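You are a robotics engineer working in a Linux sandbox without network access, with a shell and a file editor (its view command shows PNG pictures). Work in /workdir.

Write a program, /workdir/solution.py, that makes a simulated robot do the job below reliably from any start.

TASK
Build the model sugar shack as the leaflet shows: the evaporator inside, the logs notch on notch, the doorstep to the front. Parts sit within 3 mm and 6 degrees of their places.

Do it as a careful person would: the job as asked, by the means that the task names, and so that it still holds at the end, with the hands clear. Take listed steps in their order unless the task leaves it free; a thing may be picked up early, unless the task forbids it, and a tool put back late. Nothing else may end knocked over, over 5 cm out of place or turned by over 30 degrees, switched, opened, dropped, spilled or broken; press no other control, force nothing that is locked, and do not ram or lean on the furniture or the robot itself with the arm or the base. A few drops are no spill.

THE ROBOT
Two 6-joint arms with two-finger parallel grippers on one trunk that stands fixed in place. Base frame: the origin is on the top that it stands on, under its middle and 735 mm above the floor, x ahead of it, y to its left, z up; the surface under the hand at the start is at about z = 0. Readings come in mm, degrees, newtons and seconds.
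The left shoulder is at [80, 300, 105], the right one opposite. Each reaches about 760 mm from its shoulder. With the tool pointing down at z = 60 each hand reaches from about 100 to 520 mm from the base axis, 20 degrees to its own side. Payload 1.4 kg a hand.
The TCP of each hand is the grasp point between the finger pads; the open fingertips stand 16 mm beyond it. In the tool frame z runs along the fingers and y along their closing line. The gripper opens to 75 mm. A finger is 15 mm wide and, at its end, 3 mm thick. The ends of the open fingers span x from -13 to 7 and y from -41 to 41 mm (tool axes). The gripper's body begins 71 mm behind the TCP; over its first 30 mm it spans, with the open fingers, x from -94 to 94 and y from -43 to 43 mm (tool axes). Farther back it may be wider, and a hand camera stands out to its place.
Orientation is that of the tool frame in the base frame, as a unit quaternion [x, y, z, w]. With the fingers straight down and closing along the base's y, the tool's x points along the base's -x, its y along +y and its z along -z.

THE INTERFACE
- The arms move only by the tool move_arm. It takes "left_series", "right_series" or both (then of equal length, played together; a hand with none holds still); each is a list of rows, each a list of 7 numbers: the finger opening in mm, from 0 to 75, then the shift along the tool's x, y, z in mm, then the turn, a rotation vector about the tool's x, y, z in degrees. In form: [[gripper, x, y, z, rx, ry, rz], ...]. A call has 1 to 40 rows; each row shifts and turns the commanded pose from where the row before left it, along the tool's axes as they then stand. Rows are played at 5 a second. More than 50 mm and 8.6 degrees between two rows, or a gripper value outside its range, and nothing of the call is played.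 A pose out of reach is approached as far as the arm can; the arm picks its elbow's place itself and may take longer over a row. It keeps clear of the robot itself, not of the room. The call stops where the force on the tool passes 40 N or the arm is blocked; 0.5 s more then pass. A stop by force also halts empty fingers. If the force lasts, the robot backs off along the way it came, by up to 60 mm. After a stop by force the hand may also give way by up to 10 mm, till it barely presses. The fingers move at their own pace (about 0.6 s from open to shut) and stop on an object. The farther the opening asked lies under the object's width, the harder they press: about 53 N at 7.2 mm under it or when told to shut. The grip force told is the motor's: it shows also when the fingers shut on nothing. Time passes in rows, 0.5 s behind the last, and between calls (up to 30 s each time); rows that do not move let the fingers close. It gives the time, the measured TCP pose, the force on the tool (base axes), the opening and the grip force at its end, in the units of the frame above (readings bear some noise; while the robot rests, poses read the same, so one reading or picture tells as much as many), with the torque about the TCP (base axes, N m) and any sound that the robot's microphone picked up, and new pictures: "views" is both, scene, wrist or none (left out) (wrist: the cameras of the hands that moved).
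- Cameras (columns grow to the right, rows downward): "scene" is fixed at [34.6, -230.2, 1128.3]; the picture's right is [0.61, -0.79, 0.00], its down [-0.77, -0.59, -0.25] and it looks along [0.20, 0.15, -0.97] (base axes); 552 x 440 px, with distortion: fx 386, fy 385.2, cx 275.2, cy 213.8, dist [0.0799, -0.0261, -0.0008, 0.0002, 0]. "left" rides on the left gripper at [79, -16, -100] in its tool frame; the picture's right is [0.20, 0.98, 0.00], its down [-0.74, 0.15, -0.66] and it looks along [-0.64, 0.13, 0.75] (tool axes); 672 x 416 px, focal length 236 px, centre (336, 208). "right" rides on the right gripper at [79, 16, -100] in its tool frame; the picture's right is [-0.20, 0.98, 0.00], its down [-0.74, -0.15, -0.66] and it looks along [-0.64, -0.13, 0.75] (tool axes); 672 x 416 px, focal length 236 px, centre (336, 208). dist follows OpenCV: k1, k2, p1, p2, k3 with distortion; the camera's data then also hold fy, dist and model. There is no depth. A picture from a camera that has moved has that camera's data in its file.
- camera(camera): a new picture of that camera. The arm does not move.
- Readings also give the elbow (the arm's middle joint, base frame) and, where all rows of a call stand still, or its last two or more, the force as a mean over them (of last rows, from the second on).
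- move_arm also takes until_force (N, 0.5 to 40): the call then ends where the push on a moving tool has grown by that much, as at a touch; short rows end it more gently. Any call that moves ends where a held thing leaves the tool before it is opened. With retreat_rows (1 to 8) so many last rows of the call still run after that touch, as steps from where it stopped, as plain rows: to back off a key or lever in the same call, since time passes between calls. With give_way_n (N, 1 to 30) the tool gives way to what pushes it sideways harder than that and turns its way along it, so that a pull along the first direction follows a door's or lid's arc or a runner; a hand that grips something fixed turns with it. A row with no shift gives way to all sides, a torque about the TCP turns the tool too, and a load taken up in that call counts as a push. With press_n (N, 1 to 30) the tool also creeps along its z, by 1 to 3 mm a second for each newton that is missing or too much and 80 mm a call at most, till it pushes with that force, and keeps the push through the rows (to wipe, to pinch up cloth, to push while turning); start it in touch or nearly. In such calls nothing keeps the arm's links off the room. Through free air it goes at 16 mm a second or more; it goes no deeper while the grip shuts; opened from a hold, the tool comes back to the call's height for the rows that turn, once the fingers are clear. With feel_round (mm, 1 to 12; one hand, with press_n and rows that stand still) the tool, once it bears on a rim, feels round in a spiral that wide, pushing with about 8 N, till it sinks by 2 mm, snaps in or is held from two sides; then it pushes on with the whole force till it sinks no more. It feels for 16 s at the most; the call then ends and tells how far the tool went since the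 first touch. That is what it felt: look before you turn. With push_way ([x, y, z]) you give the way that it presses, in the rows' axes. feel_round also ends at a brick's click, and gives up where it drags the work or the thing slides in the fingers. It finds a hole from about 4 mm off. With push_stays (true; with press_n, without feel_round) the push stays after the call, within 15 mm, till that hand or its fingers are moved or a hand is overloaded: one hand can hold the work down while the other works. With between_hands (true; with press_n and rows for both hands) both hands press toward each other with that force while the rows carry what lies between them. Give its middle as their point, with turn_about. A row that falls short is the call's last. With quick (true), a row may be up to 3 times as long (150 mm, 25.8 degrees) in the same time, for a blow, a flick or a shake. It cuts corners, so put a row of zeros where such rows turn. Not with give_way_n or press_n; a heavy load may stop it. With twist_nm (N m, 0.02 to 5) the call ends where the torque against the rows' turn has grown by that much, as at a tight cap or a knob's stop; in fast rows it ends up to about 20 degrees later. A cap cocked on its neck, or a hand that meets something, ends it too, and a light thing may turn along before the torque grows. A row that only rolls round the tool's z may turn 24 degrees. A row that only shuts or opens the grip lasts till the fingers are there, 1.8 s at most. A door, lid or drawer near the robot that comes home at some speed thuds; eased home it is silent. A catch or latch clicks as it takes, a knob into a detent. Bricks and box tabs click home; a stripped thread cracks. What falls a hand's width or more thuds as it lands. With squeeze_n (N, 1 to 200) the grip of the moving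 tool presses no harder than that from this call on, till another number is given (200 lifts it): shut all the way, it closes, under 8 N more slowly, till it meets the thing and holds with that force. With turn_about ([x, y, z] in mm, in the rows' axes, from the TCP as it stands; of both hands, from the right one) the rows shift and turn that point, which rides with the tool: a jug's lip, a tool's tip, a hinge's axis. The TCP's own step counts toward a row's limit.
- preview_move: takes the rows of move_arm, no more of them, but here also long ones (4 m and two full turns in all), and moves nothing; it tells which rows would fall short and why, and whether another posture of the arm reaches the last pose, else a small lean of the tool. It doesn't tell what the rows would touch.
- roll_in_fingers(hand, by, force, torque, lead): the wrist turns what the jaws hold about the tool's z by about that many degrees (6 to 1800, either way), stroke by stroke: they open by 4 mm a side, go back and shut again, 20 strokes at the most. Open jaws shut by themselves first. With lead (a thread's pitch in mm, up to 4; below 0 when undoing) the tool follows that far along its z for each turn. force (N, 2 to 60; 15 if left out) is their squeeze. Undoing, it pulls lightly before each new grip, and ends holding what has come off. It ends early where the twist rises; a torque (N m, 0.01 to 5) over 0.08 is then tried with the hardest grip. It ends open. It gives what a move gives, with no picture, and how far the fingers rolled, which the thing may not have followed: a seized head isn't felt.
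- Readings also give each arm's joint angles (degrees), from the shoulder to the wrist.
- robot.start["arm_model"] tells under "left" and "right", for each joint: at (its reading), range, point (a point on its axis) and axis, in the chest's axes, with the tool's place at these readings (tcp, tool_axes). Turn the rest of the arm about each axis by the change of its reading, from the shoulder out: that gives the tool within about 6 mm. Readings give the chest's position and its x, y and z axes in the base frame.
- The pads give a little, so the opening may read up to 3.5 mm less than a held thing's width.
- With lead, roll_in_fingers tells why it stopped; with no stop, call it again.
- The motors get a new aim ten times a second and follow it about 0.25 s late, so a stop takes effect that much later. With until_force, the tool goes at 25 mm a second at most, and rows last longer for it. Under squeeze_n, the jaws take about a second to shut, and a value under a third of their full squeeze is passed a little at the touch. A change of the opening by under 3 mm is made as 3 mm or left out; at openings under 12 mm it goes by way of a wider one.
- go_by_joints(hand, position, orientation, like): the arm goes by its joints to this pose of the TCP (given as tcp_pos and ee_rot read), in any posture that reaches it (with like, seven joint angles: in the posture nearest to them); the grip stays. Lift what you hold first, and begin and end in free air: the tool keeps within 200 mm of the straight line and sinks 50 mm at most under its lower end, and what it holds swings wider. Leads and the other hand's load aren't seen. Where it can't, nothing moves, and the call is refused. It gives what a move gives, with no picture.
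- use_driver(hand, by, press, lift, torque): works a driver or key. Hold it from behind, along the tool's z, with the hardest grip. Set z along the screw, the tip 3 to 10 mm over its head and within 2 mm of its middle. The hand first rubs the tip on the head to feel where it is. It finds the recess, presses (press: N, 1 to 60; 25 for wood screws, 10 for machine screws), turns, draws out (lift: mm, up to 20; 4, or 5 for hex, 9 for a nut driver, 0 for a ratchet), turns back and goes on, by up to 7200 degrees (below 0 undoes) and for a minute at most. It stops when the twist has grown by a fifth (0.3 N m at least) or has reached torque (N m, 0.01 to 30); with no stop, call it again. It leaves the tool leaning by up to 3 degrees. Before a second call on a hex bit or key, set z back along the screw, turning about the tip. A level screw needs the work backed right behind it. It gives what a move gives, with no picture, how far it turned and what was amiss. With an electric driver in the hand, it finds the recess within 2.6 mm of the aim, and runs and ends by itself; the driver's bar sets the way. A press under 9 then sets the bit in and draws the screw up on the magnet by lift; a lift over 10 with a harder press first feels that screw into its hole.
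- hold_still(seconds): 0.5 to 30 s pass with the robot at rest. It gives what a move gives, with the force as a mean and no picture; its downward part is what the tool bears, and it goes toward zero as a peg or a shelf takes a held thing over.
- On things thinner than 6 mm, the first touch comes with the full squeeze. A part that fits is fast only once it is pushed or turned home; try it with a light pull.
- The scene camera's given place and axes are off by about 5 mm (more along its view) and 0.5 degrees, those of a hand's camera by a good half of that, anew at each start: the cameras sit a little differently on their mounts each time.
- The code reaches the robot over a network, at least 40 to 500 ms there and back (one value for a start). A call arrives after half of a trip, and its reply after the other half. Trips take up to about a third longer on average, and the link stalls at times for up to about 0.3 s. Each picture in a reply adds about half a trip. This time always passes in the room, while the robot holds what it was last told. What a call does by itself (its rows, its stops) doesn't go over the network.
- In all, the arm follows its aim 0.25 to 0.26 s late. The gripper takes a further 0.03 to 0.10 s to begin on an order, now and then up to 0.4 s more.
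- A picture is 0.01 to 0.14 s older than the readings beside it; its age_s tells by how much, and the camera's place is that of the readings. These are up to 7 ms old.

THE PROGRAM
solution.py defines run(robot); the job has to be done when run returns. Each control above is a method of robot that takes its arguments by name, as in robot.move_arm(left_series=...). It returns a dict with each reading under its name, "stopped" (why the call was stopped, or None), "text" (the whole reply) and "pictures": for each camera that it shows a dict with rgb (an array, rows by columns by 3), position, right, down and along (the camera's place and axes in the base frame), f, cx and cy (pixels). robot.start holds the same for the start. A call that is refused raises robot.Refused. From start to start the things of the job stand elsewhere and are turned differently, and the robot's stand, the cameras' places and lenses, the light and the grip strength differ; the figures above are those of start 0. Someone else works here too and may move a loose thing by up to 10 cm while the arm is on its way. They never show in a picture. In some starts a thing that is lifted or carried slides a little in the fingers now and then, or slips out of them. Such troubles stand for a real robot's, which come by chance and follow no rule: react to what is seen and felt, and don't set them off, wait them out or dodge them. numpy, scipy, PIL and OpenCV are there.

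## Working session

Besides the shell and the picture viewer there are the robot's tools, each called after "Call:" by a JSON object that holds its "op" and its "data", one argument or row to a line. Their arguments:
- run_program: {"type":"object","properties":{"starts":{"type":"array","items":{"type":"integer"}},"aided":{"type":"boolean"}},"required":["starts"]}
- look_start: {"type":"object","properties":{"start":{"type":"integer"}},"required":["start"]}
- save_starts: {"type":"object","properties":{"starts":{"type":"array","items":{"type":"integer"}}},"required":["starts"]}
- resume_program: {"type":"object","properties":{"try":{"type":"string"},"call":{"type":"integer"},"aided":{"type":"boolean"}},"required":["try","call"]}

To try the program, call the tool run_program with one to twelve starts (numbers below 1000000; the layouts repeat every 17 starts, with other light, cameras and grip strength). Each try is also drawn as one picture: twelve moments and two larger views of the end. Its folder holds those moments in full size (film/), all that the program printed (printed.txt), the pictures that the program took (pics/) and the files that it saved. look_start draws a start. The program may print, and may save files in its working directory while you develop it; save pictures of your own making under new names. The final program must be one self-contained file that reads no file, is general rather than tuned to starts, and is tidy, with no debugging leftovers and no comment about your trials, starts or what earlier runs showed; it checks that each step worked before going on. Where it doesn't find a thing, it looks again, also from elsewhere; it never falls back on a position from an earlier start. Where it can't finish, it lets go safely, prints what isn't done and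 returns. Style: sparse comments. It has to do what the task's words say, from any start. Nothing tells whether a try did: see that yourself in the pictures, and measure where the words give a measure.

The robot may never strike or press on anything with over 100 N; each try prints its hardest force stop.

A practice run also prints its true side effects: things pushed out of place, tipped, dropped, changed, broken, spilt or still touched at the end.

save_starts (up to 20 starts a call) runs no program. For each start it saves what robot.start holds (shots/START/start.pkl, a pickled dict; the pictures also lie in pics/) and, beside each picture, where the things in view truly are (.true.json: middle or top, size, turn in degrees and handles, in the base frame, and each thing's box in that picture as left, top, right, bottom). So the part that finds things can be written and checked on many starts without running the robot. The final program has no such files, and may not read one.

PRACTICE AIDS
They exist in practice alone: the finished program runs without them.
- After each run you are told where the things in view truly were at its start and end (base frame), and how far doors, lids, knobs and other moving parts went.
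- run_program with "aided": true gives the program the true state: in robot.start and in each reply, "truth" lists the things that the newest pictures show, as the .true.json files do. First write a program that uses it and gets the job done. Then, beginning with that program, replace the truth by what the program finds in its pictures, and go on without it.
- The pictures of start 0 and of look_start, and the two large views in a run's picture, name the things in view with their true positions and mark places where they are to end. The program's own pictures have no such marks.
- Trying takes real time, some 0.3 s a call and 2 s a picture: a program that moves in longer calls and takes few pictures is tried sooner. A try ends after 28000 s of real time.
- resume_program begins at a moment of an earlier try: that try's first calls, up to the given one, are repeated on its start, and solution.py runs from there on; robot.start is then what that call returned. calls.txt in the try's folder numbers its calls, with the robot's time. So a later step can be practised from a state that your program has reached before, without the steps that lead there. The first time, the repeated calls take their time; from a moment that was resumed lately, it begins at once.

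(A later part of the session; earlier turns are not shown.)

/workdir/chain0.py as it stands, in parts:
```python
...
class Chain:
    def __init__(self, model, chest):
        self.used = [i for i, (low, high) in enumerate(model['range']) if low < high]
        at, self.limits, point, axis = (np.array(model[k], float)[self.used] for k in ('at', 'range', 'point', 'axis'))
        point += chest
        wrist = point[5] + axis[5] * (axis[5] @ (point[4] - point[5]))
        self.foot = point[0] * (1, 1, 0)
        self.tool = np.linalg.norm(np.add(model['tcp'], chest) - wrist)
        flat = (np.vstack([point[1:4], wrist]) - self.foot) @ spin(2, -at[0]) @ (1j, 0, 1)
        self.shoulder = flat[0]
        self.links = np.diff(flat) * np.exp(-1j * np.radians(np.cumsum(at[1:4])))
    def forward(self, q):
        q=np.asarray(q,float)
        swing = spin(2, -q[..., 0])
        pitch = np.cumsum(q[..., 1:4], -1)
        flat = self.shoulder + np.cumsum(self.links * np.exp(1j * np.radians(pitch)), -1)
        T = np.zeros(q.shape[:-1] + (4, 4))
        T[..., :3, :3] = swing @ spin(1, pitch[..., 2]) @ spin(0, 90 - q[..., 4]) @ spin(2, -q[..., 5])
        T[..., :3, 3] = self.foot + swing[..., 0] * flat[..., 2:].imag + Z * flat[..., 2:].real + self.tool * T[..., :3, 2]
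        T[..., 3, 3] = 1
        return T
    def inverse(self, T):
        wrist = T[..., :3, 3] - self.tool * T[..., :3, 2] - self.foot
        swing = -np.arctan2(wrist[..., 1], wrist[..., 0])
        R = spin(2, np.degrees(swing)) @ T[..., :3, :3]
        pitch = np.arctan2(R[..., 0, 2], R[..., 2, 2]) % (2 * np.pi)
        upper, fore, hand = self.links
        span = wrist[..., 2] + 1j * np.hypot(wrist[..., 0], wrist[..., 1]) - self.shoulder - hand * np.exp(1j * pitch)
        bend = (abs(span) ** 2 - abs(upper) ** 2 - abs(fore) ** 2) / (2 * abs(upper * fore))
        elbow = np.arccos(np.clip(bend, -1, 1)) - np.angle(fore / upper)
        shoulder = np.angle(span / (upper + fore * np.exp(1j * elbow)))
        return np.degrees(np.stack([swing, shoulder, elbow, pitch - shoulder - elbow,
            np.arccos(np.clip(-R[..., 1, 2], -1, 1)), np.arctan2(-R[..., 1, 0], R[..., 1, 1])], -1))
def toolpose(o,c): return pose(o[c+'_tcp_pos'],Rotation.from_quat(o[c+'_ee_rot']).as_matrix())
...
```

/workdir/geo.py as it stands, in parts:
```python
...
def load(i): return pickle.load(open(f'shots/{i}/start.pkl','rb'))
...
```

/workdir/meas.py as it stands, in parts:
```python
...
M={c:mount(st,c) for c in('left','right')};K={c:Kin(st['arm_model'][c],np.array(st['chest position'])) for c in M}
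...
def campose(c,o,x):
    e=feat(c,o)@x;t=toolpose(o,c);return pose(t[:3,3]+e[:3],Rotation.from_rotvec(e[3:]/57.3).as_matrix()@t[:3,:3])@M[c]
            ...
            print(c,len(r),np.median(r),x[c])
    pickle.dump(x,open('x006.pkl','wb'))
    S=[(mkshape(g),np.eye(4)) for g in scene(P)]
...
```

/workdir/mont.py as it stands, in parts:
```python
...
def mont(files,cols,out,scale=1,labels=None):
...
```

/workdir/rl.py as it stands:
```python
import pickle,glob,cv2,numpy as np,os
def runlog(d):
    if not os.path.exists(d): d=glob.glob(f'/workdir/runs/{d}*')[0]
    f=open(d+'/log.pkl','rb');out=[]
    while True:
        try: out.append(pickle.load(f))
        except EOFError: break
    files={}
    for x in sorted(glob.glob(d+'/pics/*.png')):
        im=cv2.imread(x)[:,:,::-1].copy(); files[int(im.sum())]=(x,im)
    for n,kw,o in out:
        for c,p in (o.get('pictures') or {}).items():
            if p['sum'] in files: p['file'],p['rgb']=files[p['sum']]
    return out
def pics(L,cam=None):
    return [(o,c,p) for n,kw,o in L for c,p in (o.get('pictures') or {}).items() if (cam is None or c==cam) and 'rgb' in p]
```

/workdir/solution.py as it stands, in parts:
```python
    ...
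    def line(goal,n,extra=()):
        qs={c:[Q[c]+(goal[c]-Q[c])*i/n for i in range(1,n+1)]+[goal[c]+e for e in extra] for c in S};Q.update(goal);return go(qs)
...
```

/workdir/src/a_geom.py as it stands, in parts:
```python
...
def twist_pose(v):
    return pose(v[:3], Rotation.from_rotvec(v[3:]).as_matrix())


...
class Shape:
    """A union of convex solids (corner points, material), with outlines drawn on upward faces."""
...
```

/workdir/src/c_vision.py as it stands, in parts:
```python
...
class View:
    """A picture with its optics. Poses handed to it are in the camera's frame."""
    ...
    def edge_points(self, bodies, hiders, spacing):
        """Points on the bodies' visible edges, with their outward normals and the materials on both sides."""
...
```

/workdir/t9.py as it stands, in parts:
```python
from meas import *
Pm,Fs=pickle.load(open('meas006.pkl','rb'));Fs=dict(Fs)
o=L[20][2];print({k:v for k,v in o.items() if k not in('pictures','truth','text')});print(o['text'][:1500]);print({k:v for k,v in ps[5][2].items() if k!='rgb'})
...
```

Call:
{"op": "run_program", "data": {
  "starts": [5,10,3]
}}

```text
start 5: the program crashed; ended at 106 s after 95 calls; force stops 0; side effects: none; picture: runs/007_start5/film.png
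truly, at the start (base frame, mm): model base middle [165.0, -37.0, 15.0], turned -88.0 degrees; short log middle [261.0, 343.0, 9.0], turned 4.0 degrees; short log middle [468.0, 361.0, 9.0], turned -6.0 degrees; long log middle [212.0, 228.0, 9.0], turned -82.0 degrees; long log middle [277.0, 174.0, 9.0], turned -78.0 degrees; short log middle [313.0, 384.0, 9.0], turned 3.0 degrees; short log middle [455.0, 414.0, 9.0], turned -10.0 degrees; long log middle [357.0, 249.0, 9.0], turned -80.0 degrees; long log middle [412.0, 248.0, 9.0], turned -90.0 degrees; short log middle [275.0, 445.0, 9.0], turned -23.0 degrees; short log middle [461.0, 466.0, 9.0], turned 1.0 degrees; long log middle [469.0, 244.0, 9.0], turned -88.0 degrees; long log middle [516.0, 237.0, 9.0], turned -91.0 degrees; gable middle [654.0, -373.0, 24.0], turned -122.0 degrees; gable middle [132.0, -308.0, 24.0], turned 177.0 degrees; red roof middle [395.0, 40.0, 33.0], turned -79.0 degrees
truly, at the end (base frame, mm): model base middle [165.0, -37.0, 15.0], turned -88.0 degrees; short log middle [261.0, 343.0, 9.0], turned 4.0 degrees; short log middle [468.0, 361.0, 9.0], turned -6.0 degrees; long log middle [212.0, 228.0, 9.0], turned -82.0 degrees; short log middle [313.0, 384.0, 9.0], turned 3.0 degrees; short log middle [455.0, 414.0, 9.0], turned -10.0 degrees; long log middle [357.0, 249.0, 9.0], turned -80.0 degrees; long log middle [412.0, 248.0, 9.0], turned -90.0 degrees; short log middle [275.0, 445.0, 9.0], turned -23.0 degrees; short log middle [461.0, 466.0, 9.0], turned 1.0 degrees; long log middle [469.0, 244.0, 9.0], turned -88.0 degrees; long log middle [516.0, 237.0, 9.0], turned -91.0 degrees; gable middle [654.0, -373.0, 24.0], turned -122.0 degrees; gable middle [132.0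, -308.0, 24.0], turned 177.0 degrees; red roof middle [395.0, 40.0, 33.0], turned -79.0 degrees; white cupola middle [498.0, -322.0, 15.0], turned 125.0 degrees
Traceback (most recent call last):
  File "solution.py", line 32, in run
    line({c:mid[c]+rng.normal(0,1.5,6) for c in S},2,ex)
    ~~~~^^^^^^^^^^^^^^^^^^^^^^^^^^^^^^^^^^^^^^^^^^^^^^^^
  File "solution.py", line 19, in line
    qs={c:[Q[c]+(goal[c]-Q[c])*i/n for i in range(1,n+1)]+[goal[c]+e for e in extra] for c in S};Q.update(goal);return go(qs)
                                                                                                                       ~~^^^^
  File "solution.py", line 16, in go
    return robot.move_arm(**kw,views='none')
           ~~~~~~~~~~~~~~^^^^^^^^^^^^^^^^^^^
  File "/workdir/dev.py", line 16, in f
    o=getattr(s.r,n)(**kw); s.put(n,kw,o); return o
Refused: row 4 steps farther than a row can; nothing moved

start 10: the program crashed; ended at 97 s after 95 calls; force stops 0; side effects: none; picture: runs/007_start10/film.png
truly, at the start (base frame, mm): model base middle [312.0, 46.0, 15.0], turned -162.0 degrees; short log middle [263.0, 354.0, 9.0], turned 8.0 degrees; short log middle [435.0, 374.0, 9.0], turned -4.0 degrees; long log middle [192.0, 242.0, 9.0], turned -99.0 degrees; long log middle [312.0, 245.0, 9.0], turned -86.0 degrees; short log middle [272.0, 411.0, 9.0], turned 18.0 degrees; short log middle [464.0, 424.0, 9.0], turned -5.0 degrees; long log middle [367.0, 256.0, 9.0], turned -88.0 degrees; long log middle [407.0, 261.0, 9.0], turned -87.0 degrees; short log middle [274.0, 492.0, 9.0], turned -5.0 degrees; short log middle [475.0, 470.0, 9.0], turned 3.0 degrees; long log middle [463.0, 248.0, 9.0], turned -90.0 degrees; long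 log middle [526.0, 198.0, 9.0], turned -96.0 degrees; gable middle [564.0, -385.0, 24.0], turned -177.0 degrees; gable middle [203.0, -367.0, 24.0], turned -14.0 degrees; red roof middle [418.0, -170.0, 33.0], turned 103.0 degrees
truly, at the end (base frame, mm): model base middle [312.0, 46.0, 15.0], turned -162.0 degrees; short log middle [263.0, 354.0, 9.0], turned 8.0 degrees; short log middle [435.0, 374.0, 9.0], turned -4.0 degrees; long log middle [192.0, 242.0, 9.0], turned -99.0 degrees; long log middle [312.0, 245.0, 9.0], turned -86.0 degrees; short log middle [272.0, 411.0, 9.0], turned 18.0 degrees; short log middle [464.0, 424.0, 9.0], turned -5.0 degrees; long log middle [367.0, 256.0, 9.0], turned -88.0 degrees; long log middle [407.0, 261.0, 9.0], turned -87.0 degrees; short log middle [274.0, 492.0, 9.0], turned -5.0 degrees; short log middle [475.0, 470.0, 9.0], turned 3.0 degrees; long log middle [463.0, 248.0, 9.0], turned -90.0 degrees; long log middle [526.0, 198.0, 9.0], turned -96.0 degrees; gable middle [564.0, -385.0, 24.0], turned -177.0 degrees; gable middle [203.0, -367.0, 24.0], turned -14.0 degrees; red roof middle [418.0, -170.0, 33.0], turned 103.0 degrees
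Traceback (most recent call last):
  File "solution.py", line 32, in run
    line({c:mid[c]+rng.normal(0,1.5,6) for c in S},2,ex)
    ~~~~^^^^^^^^^^^^^^^^^^^^^^^^^^^^^^^^^^^^^^^^^^^^^^^^
  File "solution.py", line 19, in line
    qs={c:[Q[c]+(goal[c]-Q[c])*i/n for i in range(1,n+1)]+[goal[c]+e for e in extra] for c in S};Q.update(goal);return go(qs)
                                                                                                                       ~~^^^^
  File "solution.py", line 16, in go
    return robot.move_arm(**kw,views='none')
           ~~~~~~~~~~~~~~^^^^^^^^^^^^^^^^^^^
  File "/workdir/dev.py", line 16, in f
    o=getattr(s.r,n)(**kw); s.put(n,kw,o); return o
Refused: row 4 steps farther than a row can; nothing moved

start 3: the program crashed; ended at 114 s after 95 calls; force stops 0; side effects: none; picture: runs/007_start3/film.png
truly, at the start (base frame, mm): model base middle [363.0, 77.0, 15.0], turned -7.0 degrees; short log middle [183.0, 370.0, 9.0], turned 14.0 degrees; short log middle [398.0, 404.0, 9.0], turned 1.0 degrees; long log middle [176.0, 252.0, 9.0], turned -100.0 degrees; long log middle [266.0, 309.0, 9.0], turned -88.0 degrees; short log middle [258.0, 454.0, 9.0], turned -14.0 degrees; short log middle [448.0, 469.0, 9.0], turned -8.0 degrees; long log middle [310.0, 299.0, 9.0], turned -93.0 degrees; long log middle [375.0, 291.0, 9.0], turned -89.0 degrees; short log middle [202.0, 527.0, 9.0], turned 15.0 degrees; short log middle [483.0, 536.0, 9.0], turned 23.0 degrees; long log middle [424.0, 301.0, 9.0], turned -92.0 degrees; long log middle [469.0, 295.0, 9.0], turned -91.0 degrees; gable middle [249.0, -335.0, 24.0], turned -37.0 degrees; gable middle [27.0, -157.0, 24.0], turned 129.0 degrees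; red roof middle [367.0, -120.0, 33.0], turned -90.0 degrees
truly, at the end (base frame, mm): model base middle [363.0, 77.0, 15.0], turned -7.0 degrees; short log middle [398.0, 404.0, 9.0], turned 1.0 degrees; long log middle [176.0, 252.0, 9.0], turned -100.0 degrees; long log middle [266.0, 309.0, 9.0], turned -88.0 degrees; short log middle [258.0, 454.0, 9.0], turned -14.0 degrees; short log middle [448.0, 469.0, 9.0], turned -8.0 degrees; long log middle [310.0, 299.0, 9.0], turned -93.0 degrees; long log middle [375.0, 291.0, 9.0], turned -89.0 degrees; short log middle [202.0, 527.0, 9.0], turned 15.0 degrees; short log middle [483.0, 536.0, 9.0], turned 23.0 degrees; long log middle [424.0, 301.0, 9.0], turned -92.0 degrees; long log middle [469.0, 295.0, 9.0], turned -91.0 degrees; gable middle [249.0, -335.0, 24.0], turned -37.0 degrees; gable middle [27.0, -157.0, 24.0], turned 129.0 degrees; red roof middle [367.0, -120.0, 33.0], turned -90.0 degrees; white cupola middle [103.0, 51.0, 15.0], turned 130.0 degrees
Traceback (most recent call last):
  File "solution.py", line 32, in run
    line({c:mid[c]+rng.normal(0,1.5,6) for c in S},2,ex)
    ~~~~^^^^^^^^^^^^^^^^^^^^^^^^^^^^^^^^^^^^^^^^^^^^^^^^
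  File "solution.py", line 19, in line
    qs={c:[Q[c]+(goal[c]-Q[c])*i/n for i in range(1,n+1)]+[goal[c]+e for e in extra] for c in S};Q.update(goal);return go(qs)
                                                                                                                       ~~^^^^
  File "solution.py", line 16, in go
    return robot.move_arm(**kw,views='none')
           ~~~~~~~~~~~~~~^^^^^^^^^^^^^^^^^^^
  File "/workdir/dev.py", line 16, in f
    o=getattr(s.r,n)(**kw); s.put(n,kw,o); return o
Refused: row 4 steps farther than a row can; nothing moved
```

```bash
ls /workdir/runs
```

```text
002_start1
003_start10
004_start10
005_start5
006_start5
007_start10
007_start3
007_start5
```

```bash
cd /workdir && ls -l --time-style=full-iso runs/007*/log.pkl runs/007*/film.png; sed -i "s|self.tool = np.linalg.norm(np.add(model\['tcp'\], chest) - wrist)|self.tool = np.array(model['tool_axes']) @ (np.add(model['tcp'], chest) - wrist)|; s|+ self.tool \* T\[..., :3, 2\]|+ T[..., :3, :3] @ self.tool|; s|- self.tool \* T\[..., :3, 2\]|- T[..., :3, :3] @ self.tool|" chain0.py && python chain0.py && cat > t10.py <<'E'
from chain0 import *
from rl import *
np.set_printoptions(precision=2,suppress=True,linewidth=220)
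def series(run,c):
    L=runlog(run);st=L[0][2];k=Chain(st['arm_model'][c],np.array(st['chest position']));cmd=toolpose(st,c);out=[]
    for n,kw,o in L[1:]:
        qs=[]
        for r in kw.get(c+'_series',[]): cmd=cmd@twist_pose(np.r_[r[1:4],np.radians(r[4:])]);qs.append(k.inverse(cmd))
        out.append((np.array(qs),k.inverse(toolpose(o,c)),o))
    return out,k
if __name__=='__main__':
    import cv2
    ims=[]
    for run,c in (('007_start5','left'),('007_start5','right'),('007_start3','left')):
        S,k=series(run,c);C=np.array([s[0][-1] for s in S]);Q=np.array([s[1] for s in S]);m=C[2:].mean(0);row=[]
        for j in range(6):
            im=np.full((300,300,3),255,np.uint8);f=lambda a,b:(int(150+(a-m[j])*45),int(150-(b-m[j])*45))
            cv2.line(im,f(m[j]-4,m[j]-4),f(m[j]+4,m[j]+4),(200,200,200))
            for i in range(2,38): cv2.line(im,f(C[i-1,j],Q[i-1,j]),f(C[i,j],Q[i,j]),(255,0,0));cv2.circle(im,f(C[i,j],Q[i,j]),2,(255,0,0),-1)
            for i in range(38,92): cv2.circle(im,f(C[i,j],Q[i,j]),2,(0,0,255) if Q[i,j]-Q[i-1,j]>.15 else (0,160,0) if Q[i,j]-Q[i-1,j]<-.15 else (150,150,150),-1)
            row.append(im)
        ims.append(np.hstack(row));print((C-Q)[92:])
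    cv2.imwrite('view/f.png',np.vstack(ims))
E
python t10.py
```

```text
-rw-r--r-- 1 agent agent 1550977 1970-01-01 00:00:00.000000000 +0000 runs/007_start10/film.png
-rw-r--r-- 1 agent agent  221792 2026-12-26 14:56:00.980311789 +0000 runs/007_start10/log.pkl
-rw-r--r-- 1 agent agent 1299244 1970-01-01 00:00:00.000000000 +0000 runs/007_start3/film.png
-rw-r--r-- 1 agent agent  221796 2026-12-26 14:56:07.049610060 +0000 runs/007_start3/log.pkl
-rw-r--r-- 1 agent agent 1518736 1970-01-01 00:00:00.000000000 +0000 runs/007_start5/film.png
-rw-r--r-- 1 agent agent  221773 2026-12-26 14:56:11.149442923 +0000 runs/007_start5/log.pkl
[ 59.9 300.1   0. ] [4.39747044e+01 2.76863567e-02 1.66307957e+02] (104.9+20.000983768383108j) [264.00956266 252.22153353  74.01999889] [ 5.17842412e-03 -1.37782776e+01  1.52666951e-02]
[ 0.01  0.04 -0.06  0.03 -0.01  0.01] [0.04 0.06 0.07 0.07 0.05 0.06]
[ 0.00000000e+00  3.55271368e-15 -1.42108547e-14  7.10542736e-15
  0.00000000e+00  7.10542736e-15]
[  59.9 -299.9    0. ] [ 4.39540653e+01 -1.63680234e-02  1.66233809e+02] (104.9+19.997493154183758j) [264.07263733 252.19765029  73.97876132] [-5.78107305e-03 -1.37396637e+01  3.59389194e-02]
[ 2.863e+01  5.000e-02 -6.000e-02  1.000e-02  3.840e+00 -7.900e-01] [8.159e+01 7.000e-02 8.000e-02 9.000e-02 5.816e+01 8.633e+01]
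[ 7.10542736e-15  1.95399252e-14 -2.84217094e-14  2.13162821e-14
  1.42108547e-14  7.10542736e-15]
[[-0.1  -0.42  0.46 -0.58 -0.05  0.02]
 [-0.05 -0.09  0.39 -0.33 -0.19 -0.11]]
[[ 0.26 -0.04 -0.49  0.11 -0.04  0.37]
 [ 0.1  -0.12  0.04 -0.14  0.11  0.24]]
[[-0.04  0.32 -0.13 -0.09  0.06 -0.02]
 [ 0.09  0.26 -0.78  0.34 -0.01  0.01]]
```

View /workdir/view/f.png

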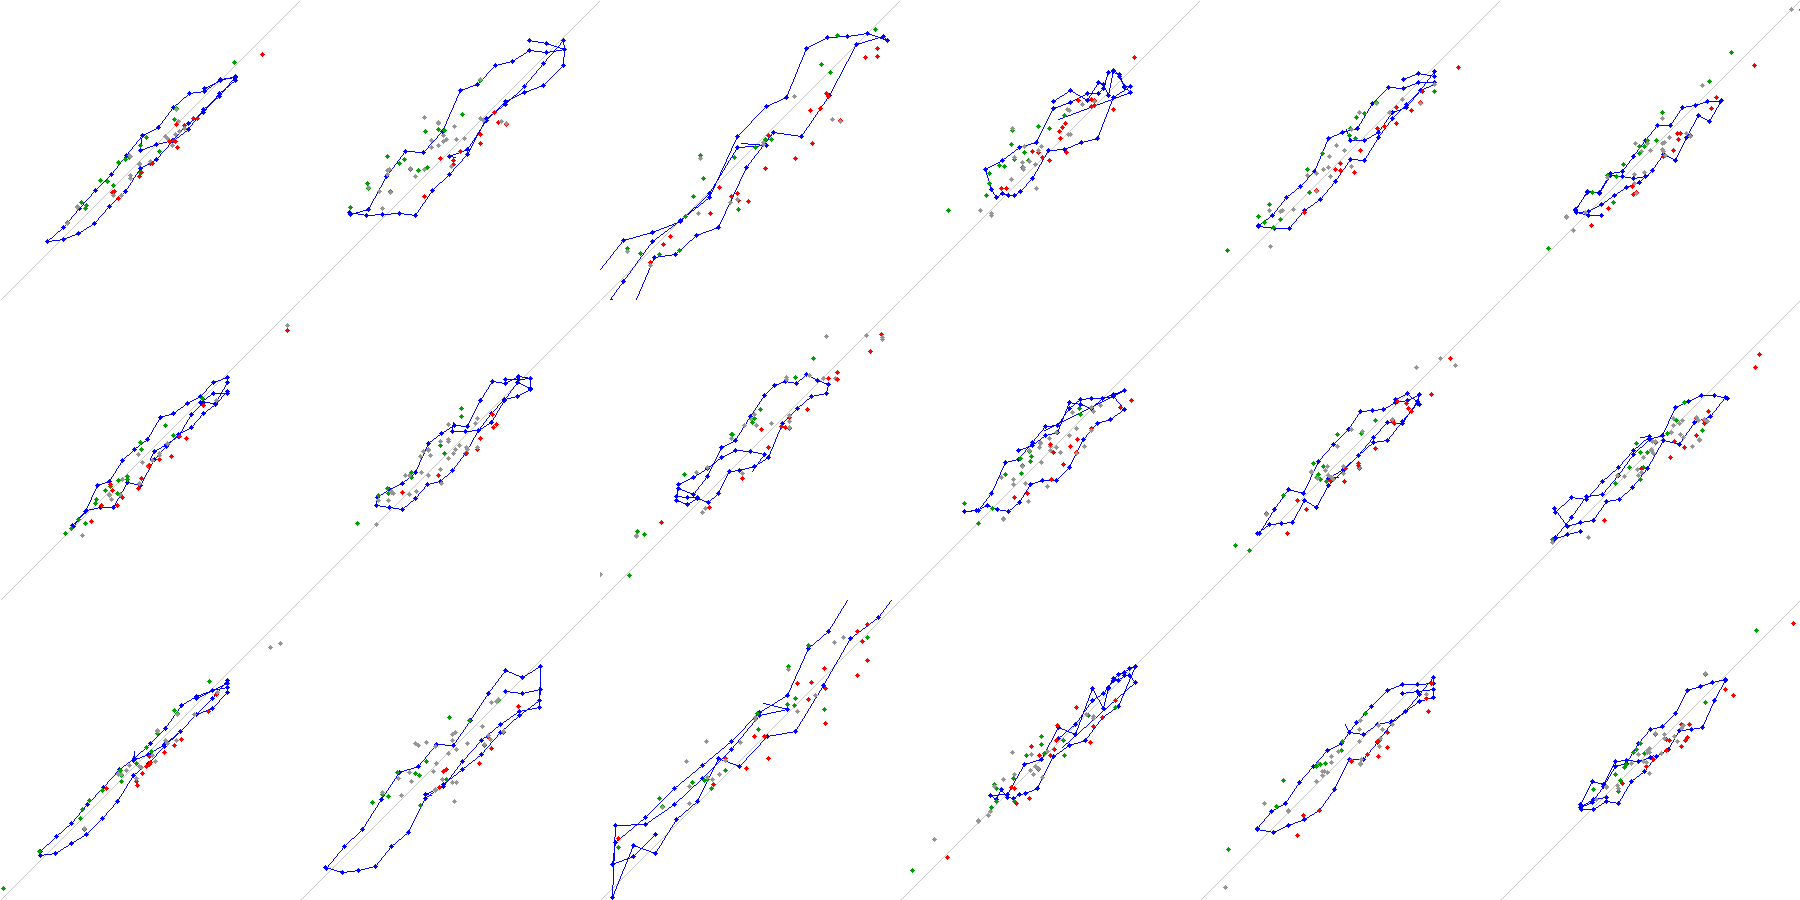

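```bash
cd /workdir && cat > t11.py <<'E'
from meas import *
x=pickle.load(open('x006.pkl','rb'));Pm,Fs=pickle.load(open('meas006.pkl','rb'));Fs=dict(Fs)
def cyl(r,a,b,n=12):
    a,b=np.array(a,float),np.array(b,float);d=(b-a)/np.linalg.norm(b-a);u=np.cross(d,[.3,.5,.8]);u/=np.linalg.norm(u);w=np.cross(d,u)
    return np.array([e+r*(np.cos(t)*u+np.sin(t)*w) for e in(a,b) for t in np.arange(n)*2*np.pi/n])
def hand(g):
    S=[];pr=[(16,-4,3),(-10,-17,7.5),(-32,-32,17),(-46,-48,24),(-62,-90,25)]
    for s in(-1,1):
        for a,b in zip(pr,pr[1:]): S.append((np.array([(xx,s*(g/2+y),z) for z,xf,t in(a,b) for xx in(7,xf) for y in(0,t)]),'dark'))
    S+=[(box((-90,2),47,(-82,-66)),'dark'),(cyl(30,(-44,0,-82),(-44,0,-150)),'dark'),(box((70,98),(-30,-2),(-122,-94)),'dark')]
    return Shape(S)
def zz(v,bodies,x0,y0,x1,y1,s):
    im=(255*(v.rgb[:,:,::-1]/255.)**(1/1.8)).astype(np.uint8);im=cv2.resize(im,None,fx=s,fy=s,interpolation=cv2.INTER_CUBIC)
    for p in v.edge_points(bodies,[],2)['pixels']: cv2.circle(im,tuple(np.int32(((p+.5)*s-.5))),1,(0,255,255),-1)
    return im[::-1,::-1][y0*s:y1*s,x0*s:x1*s].copy()
ims=[]
for i,g in((27,75),(31,20),(39,75)):
    o,c,p=ps[i];v=View(p);F=inv(campose('right',o,x['right']))@campose('left',o,x['left'])@inv(M['left'])
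    ims.append(zz(v,[(hand(g),F)],210,60,410,320,3))
def foot(y): return Shape([(box((22,98),(y-100,y+100),(0,4)),'dark'),(cyl(36,(60,y,0),(60,y,64)),'dark')])
pole=Shape([(cyl(55,(-10,0,0),(-10,0,30),16),'dark'),(cyl(15,(-10,0,30),(-10,0,300)),'dark')])
for i,b in((54,(470,80,670,340)),(55,(440,0,660,340)),(11,(0,0,200,260))):
    ims.append(zz(View(ps[i][2]),[(foot(-300),Fs[i]),(foot(300),Fs[i]),(pole,Fs[i])],*b,3))
mont(ims,3,'view/f.png')
E
python t11.py
```

```text
(no output)
```

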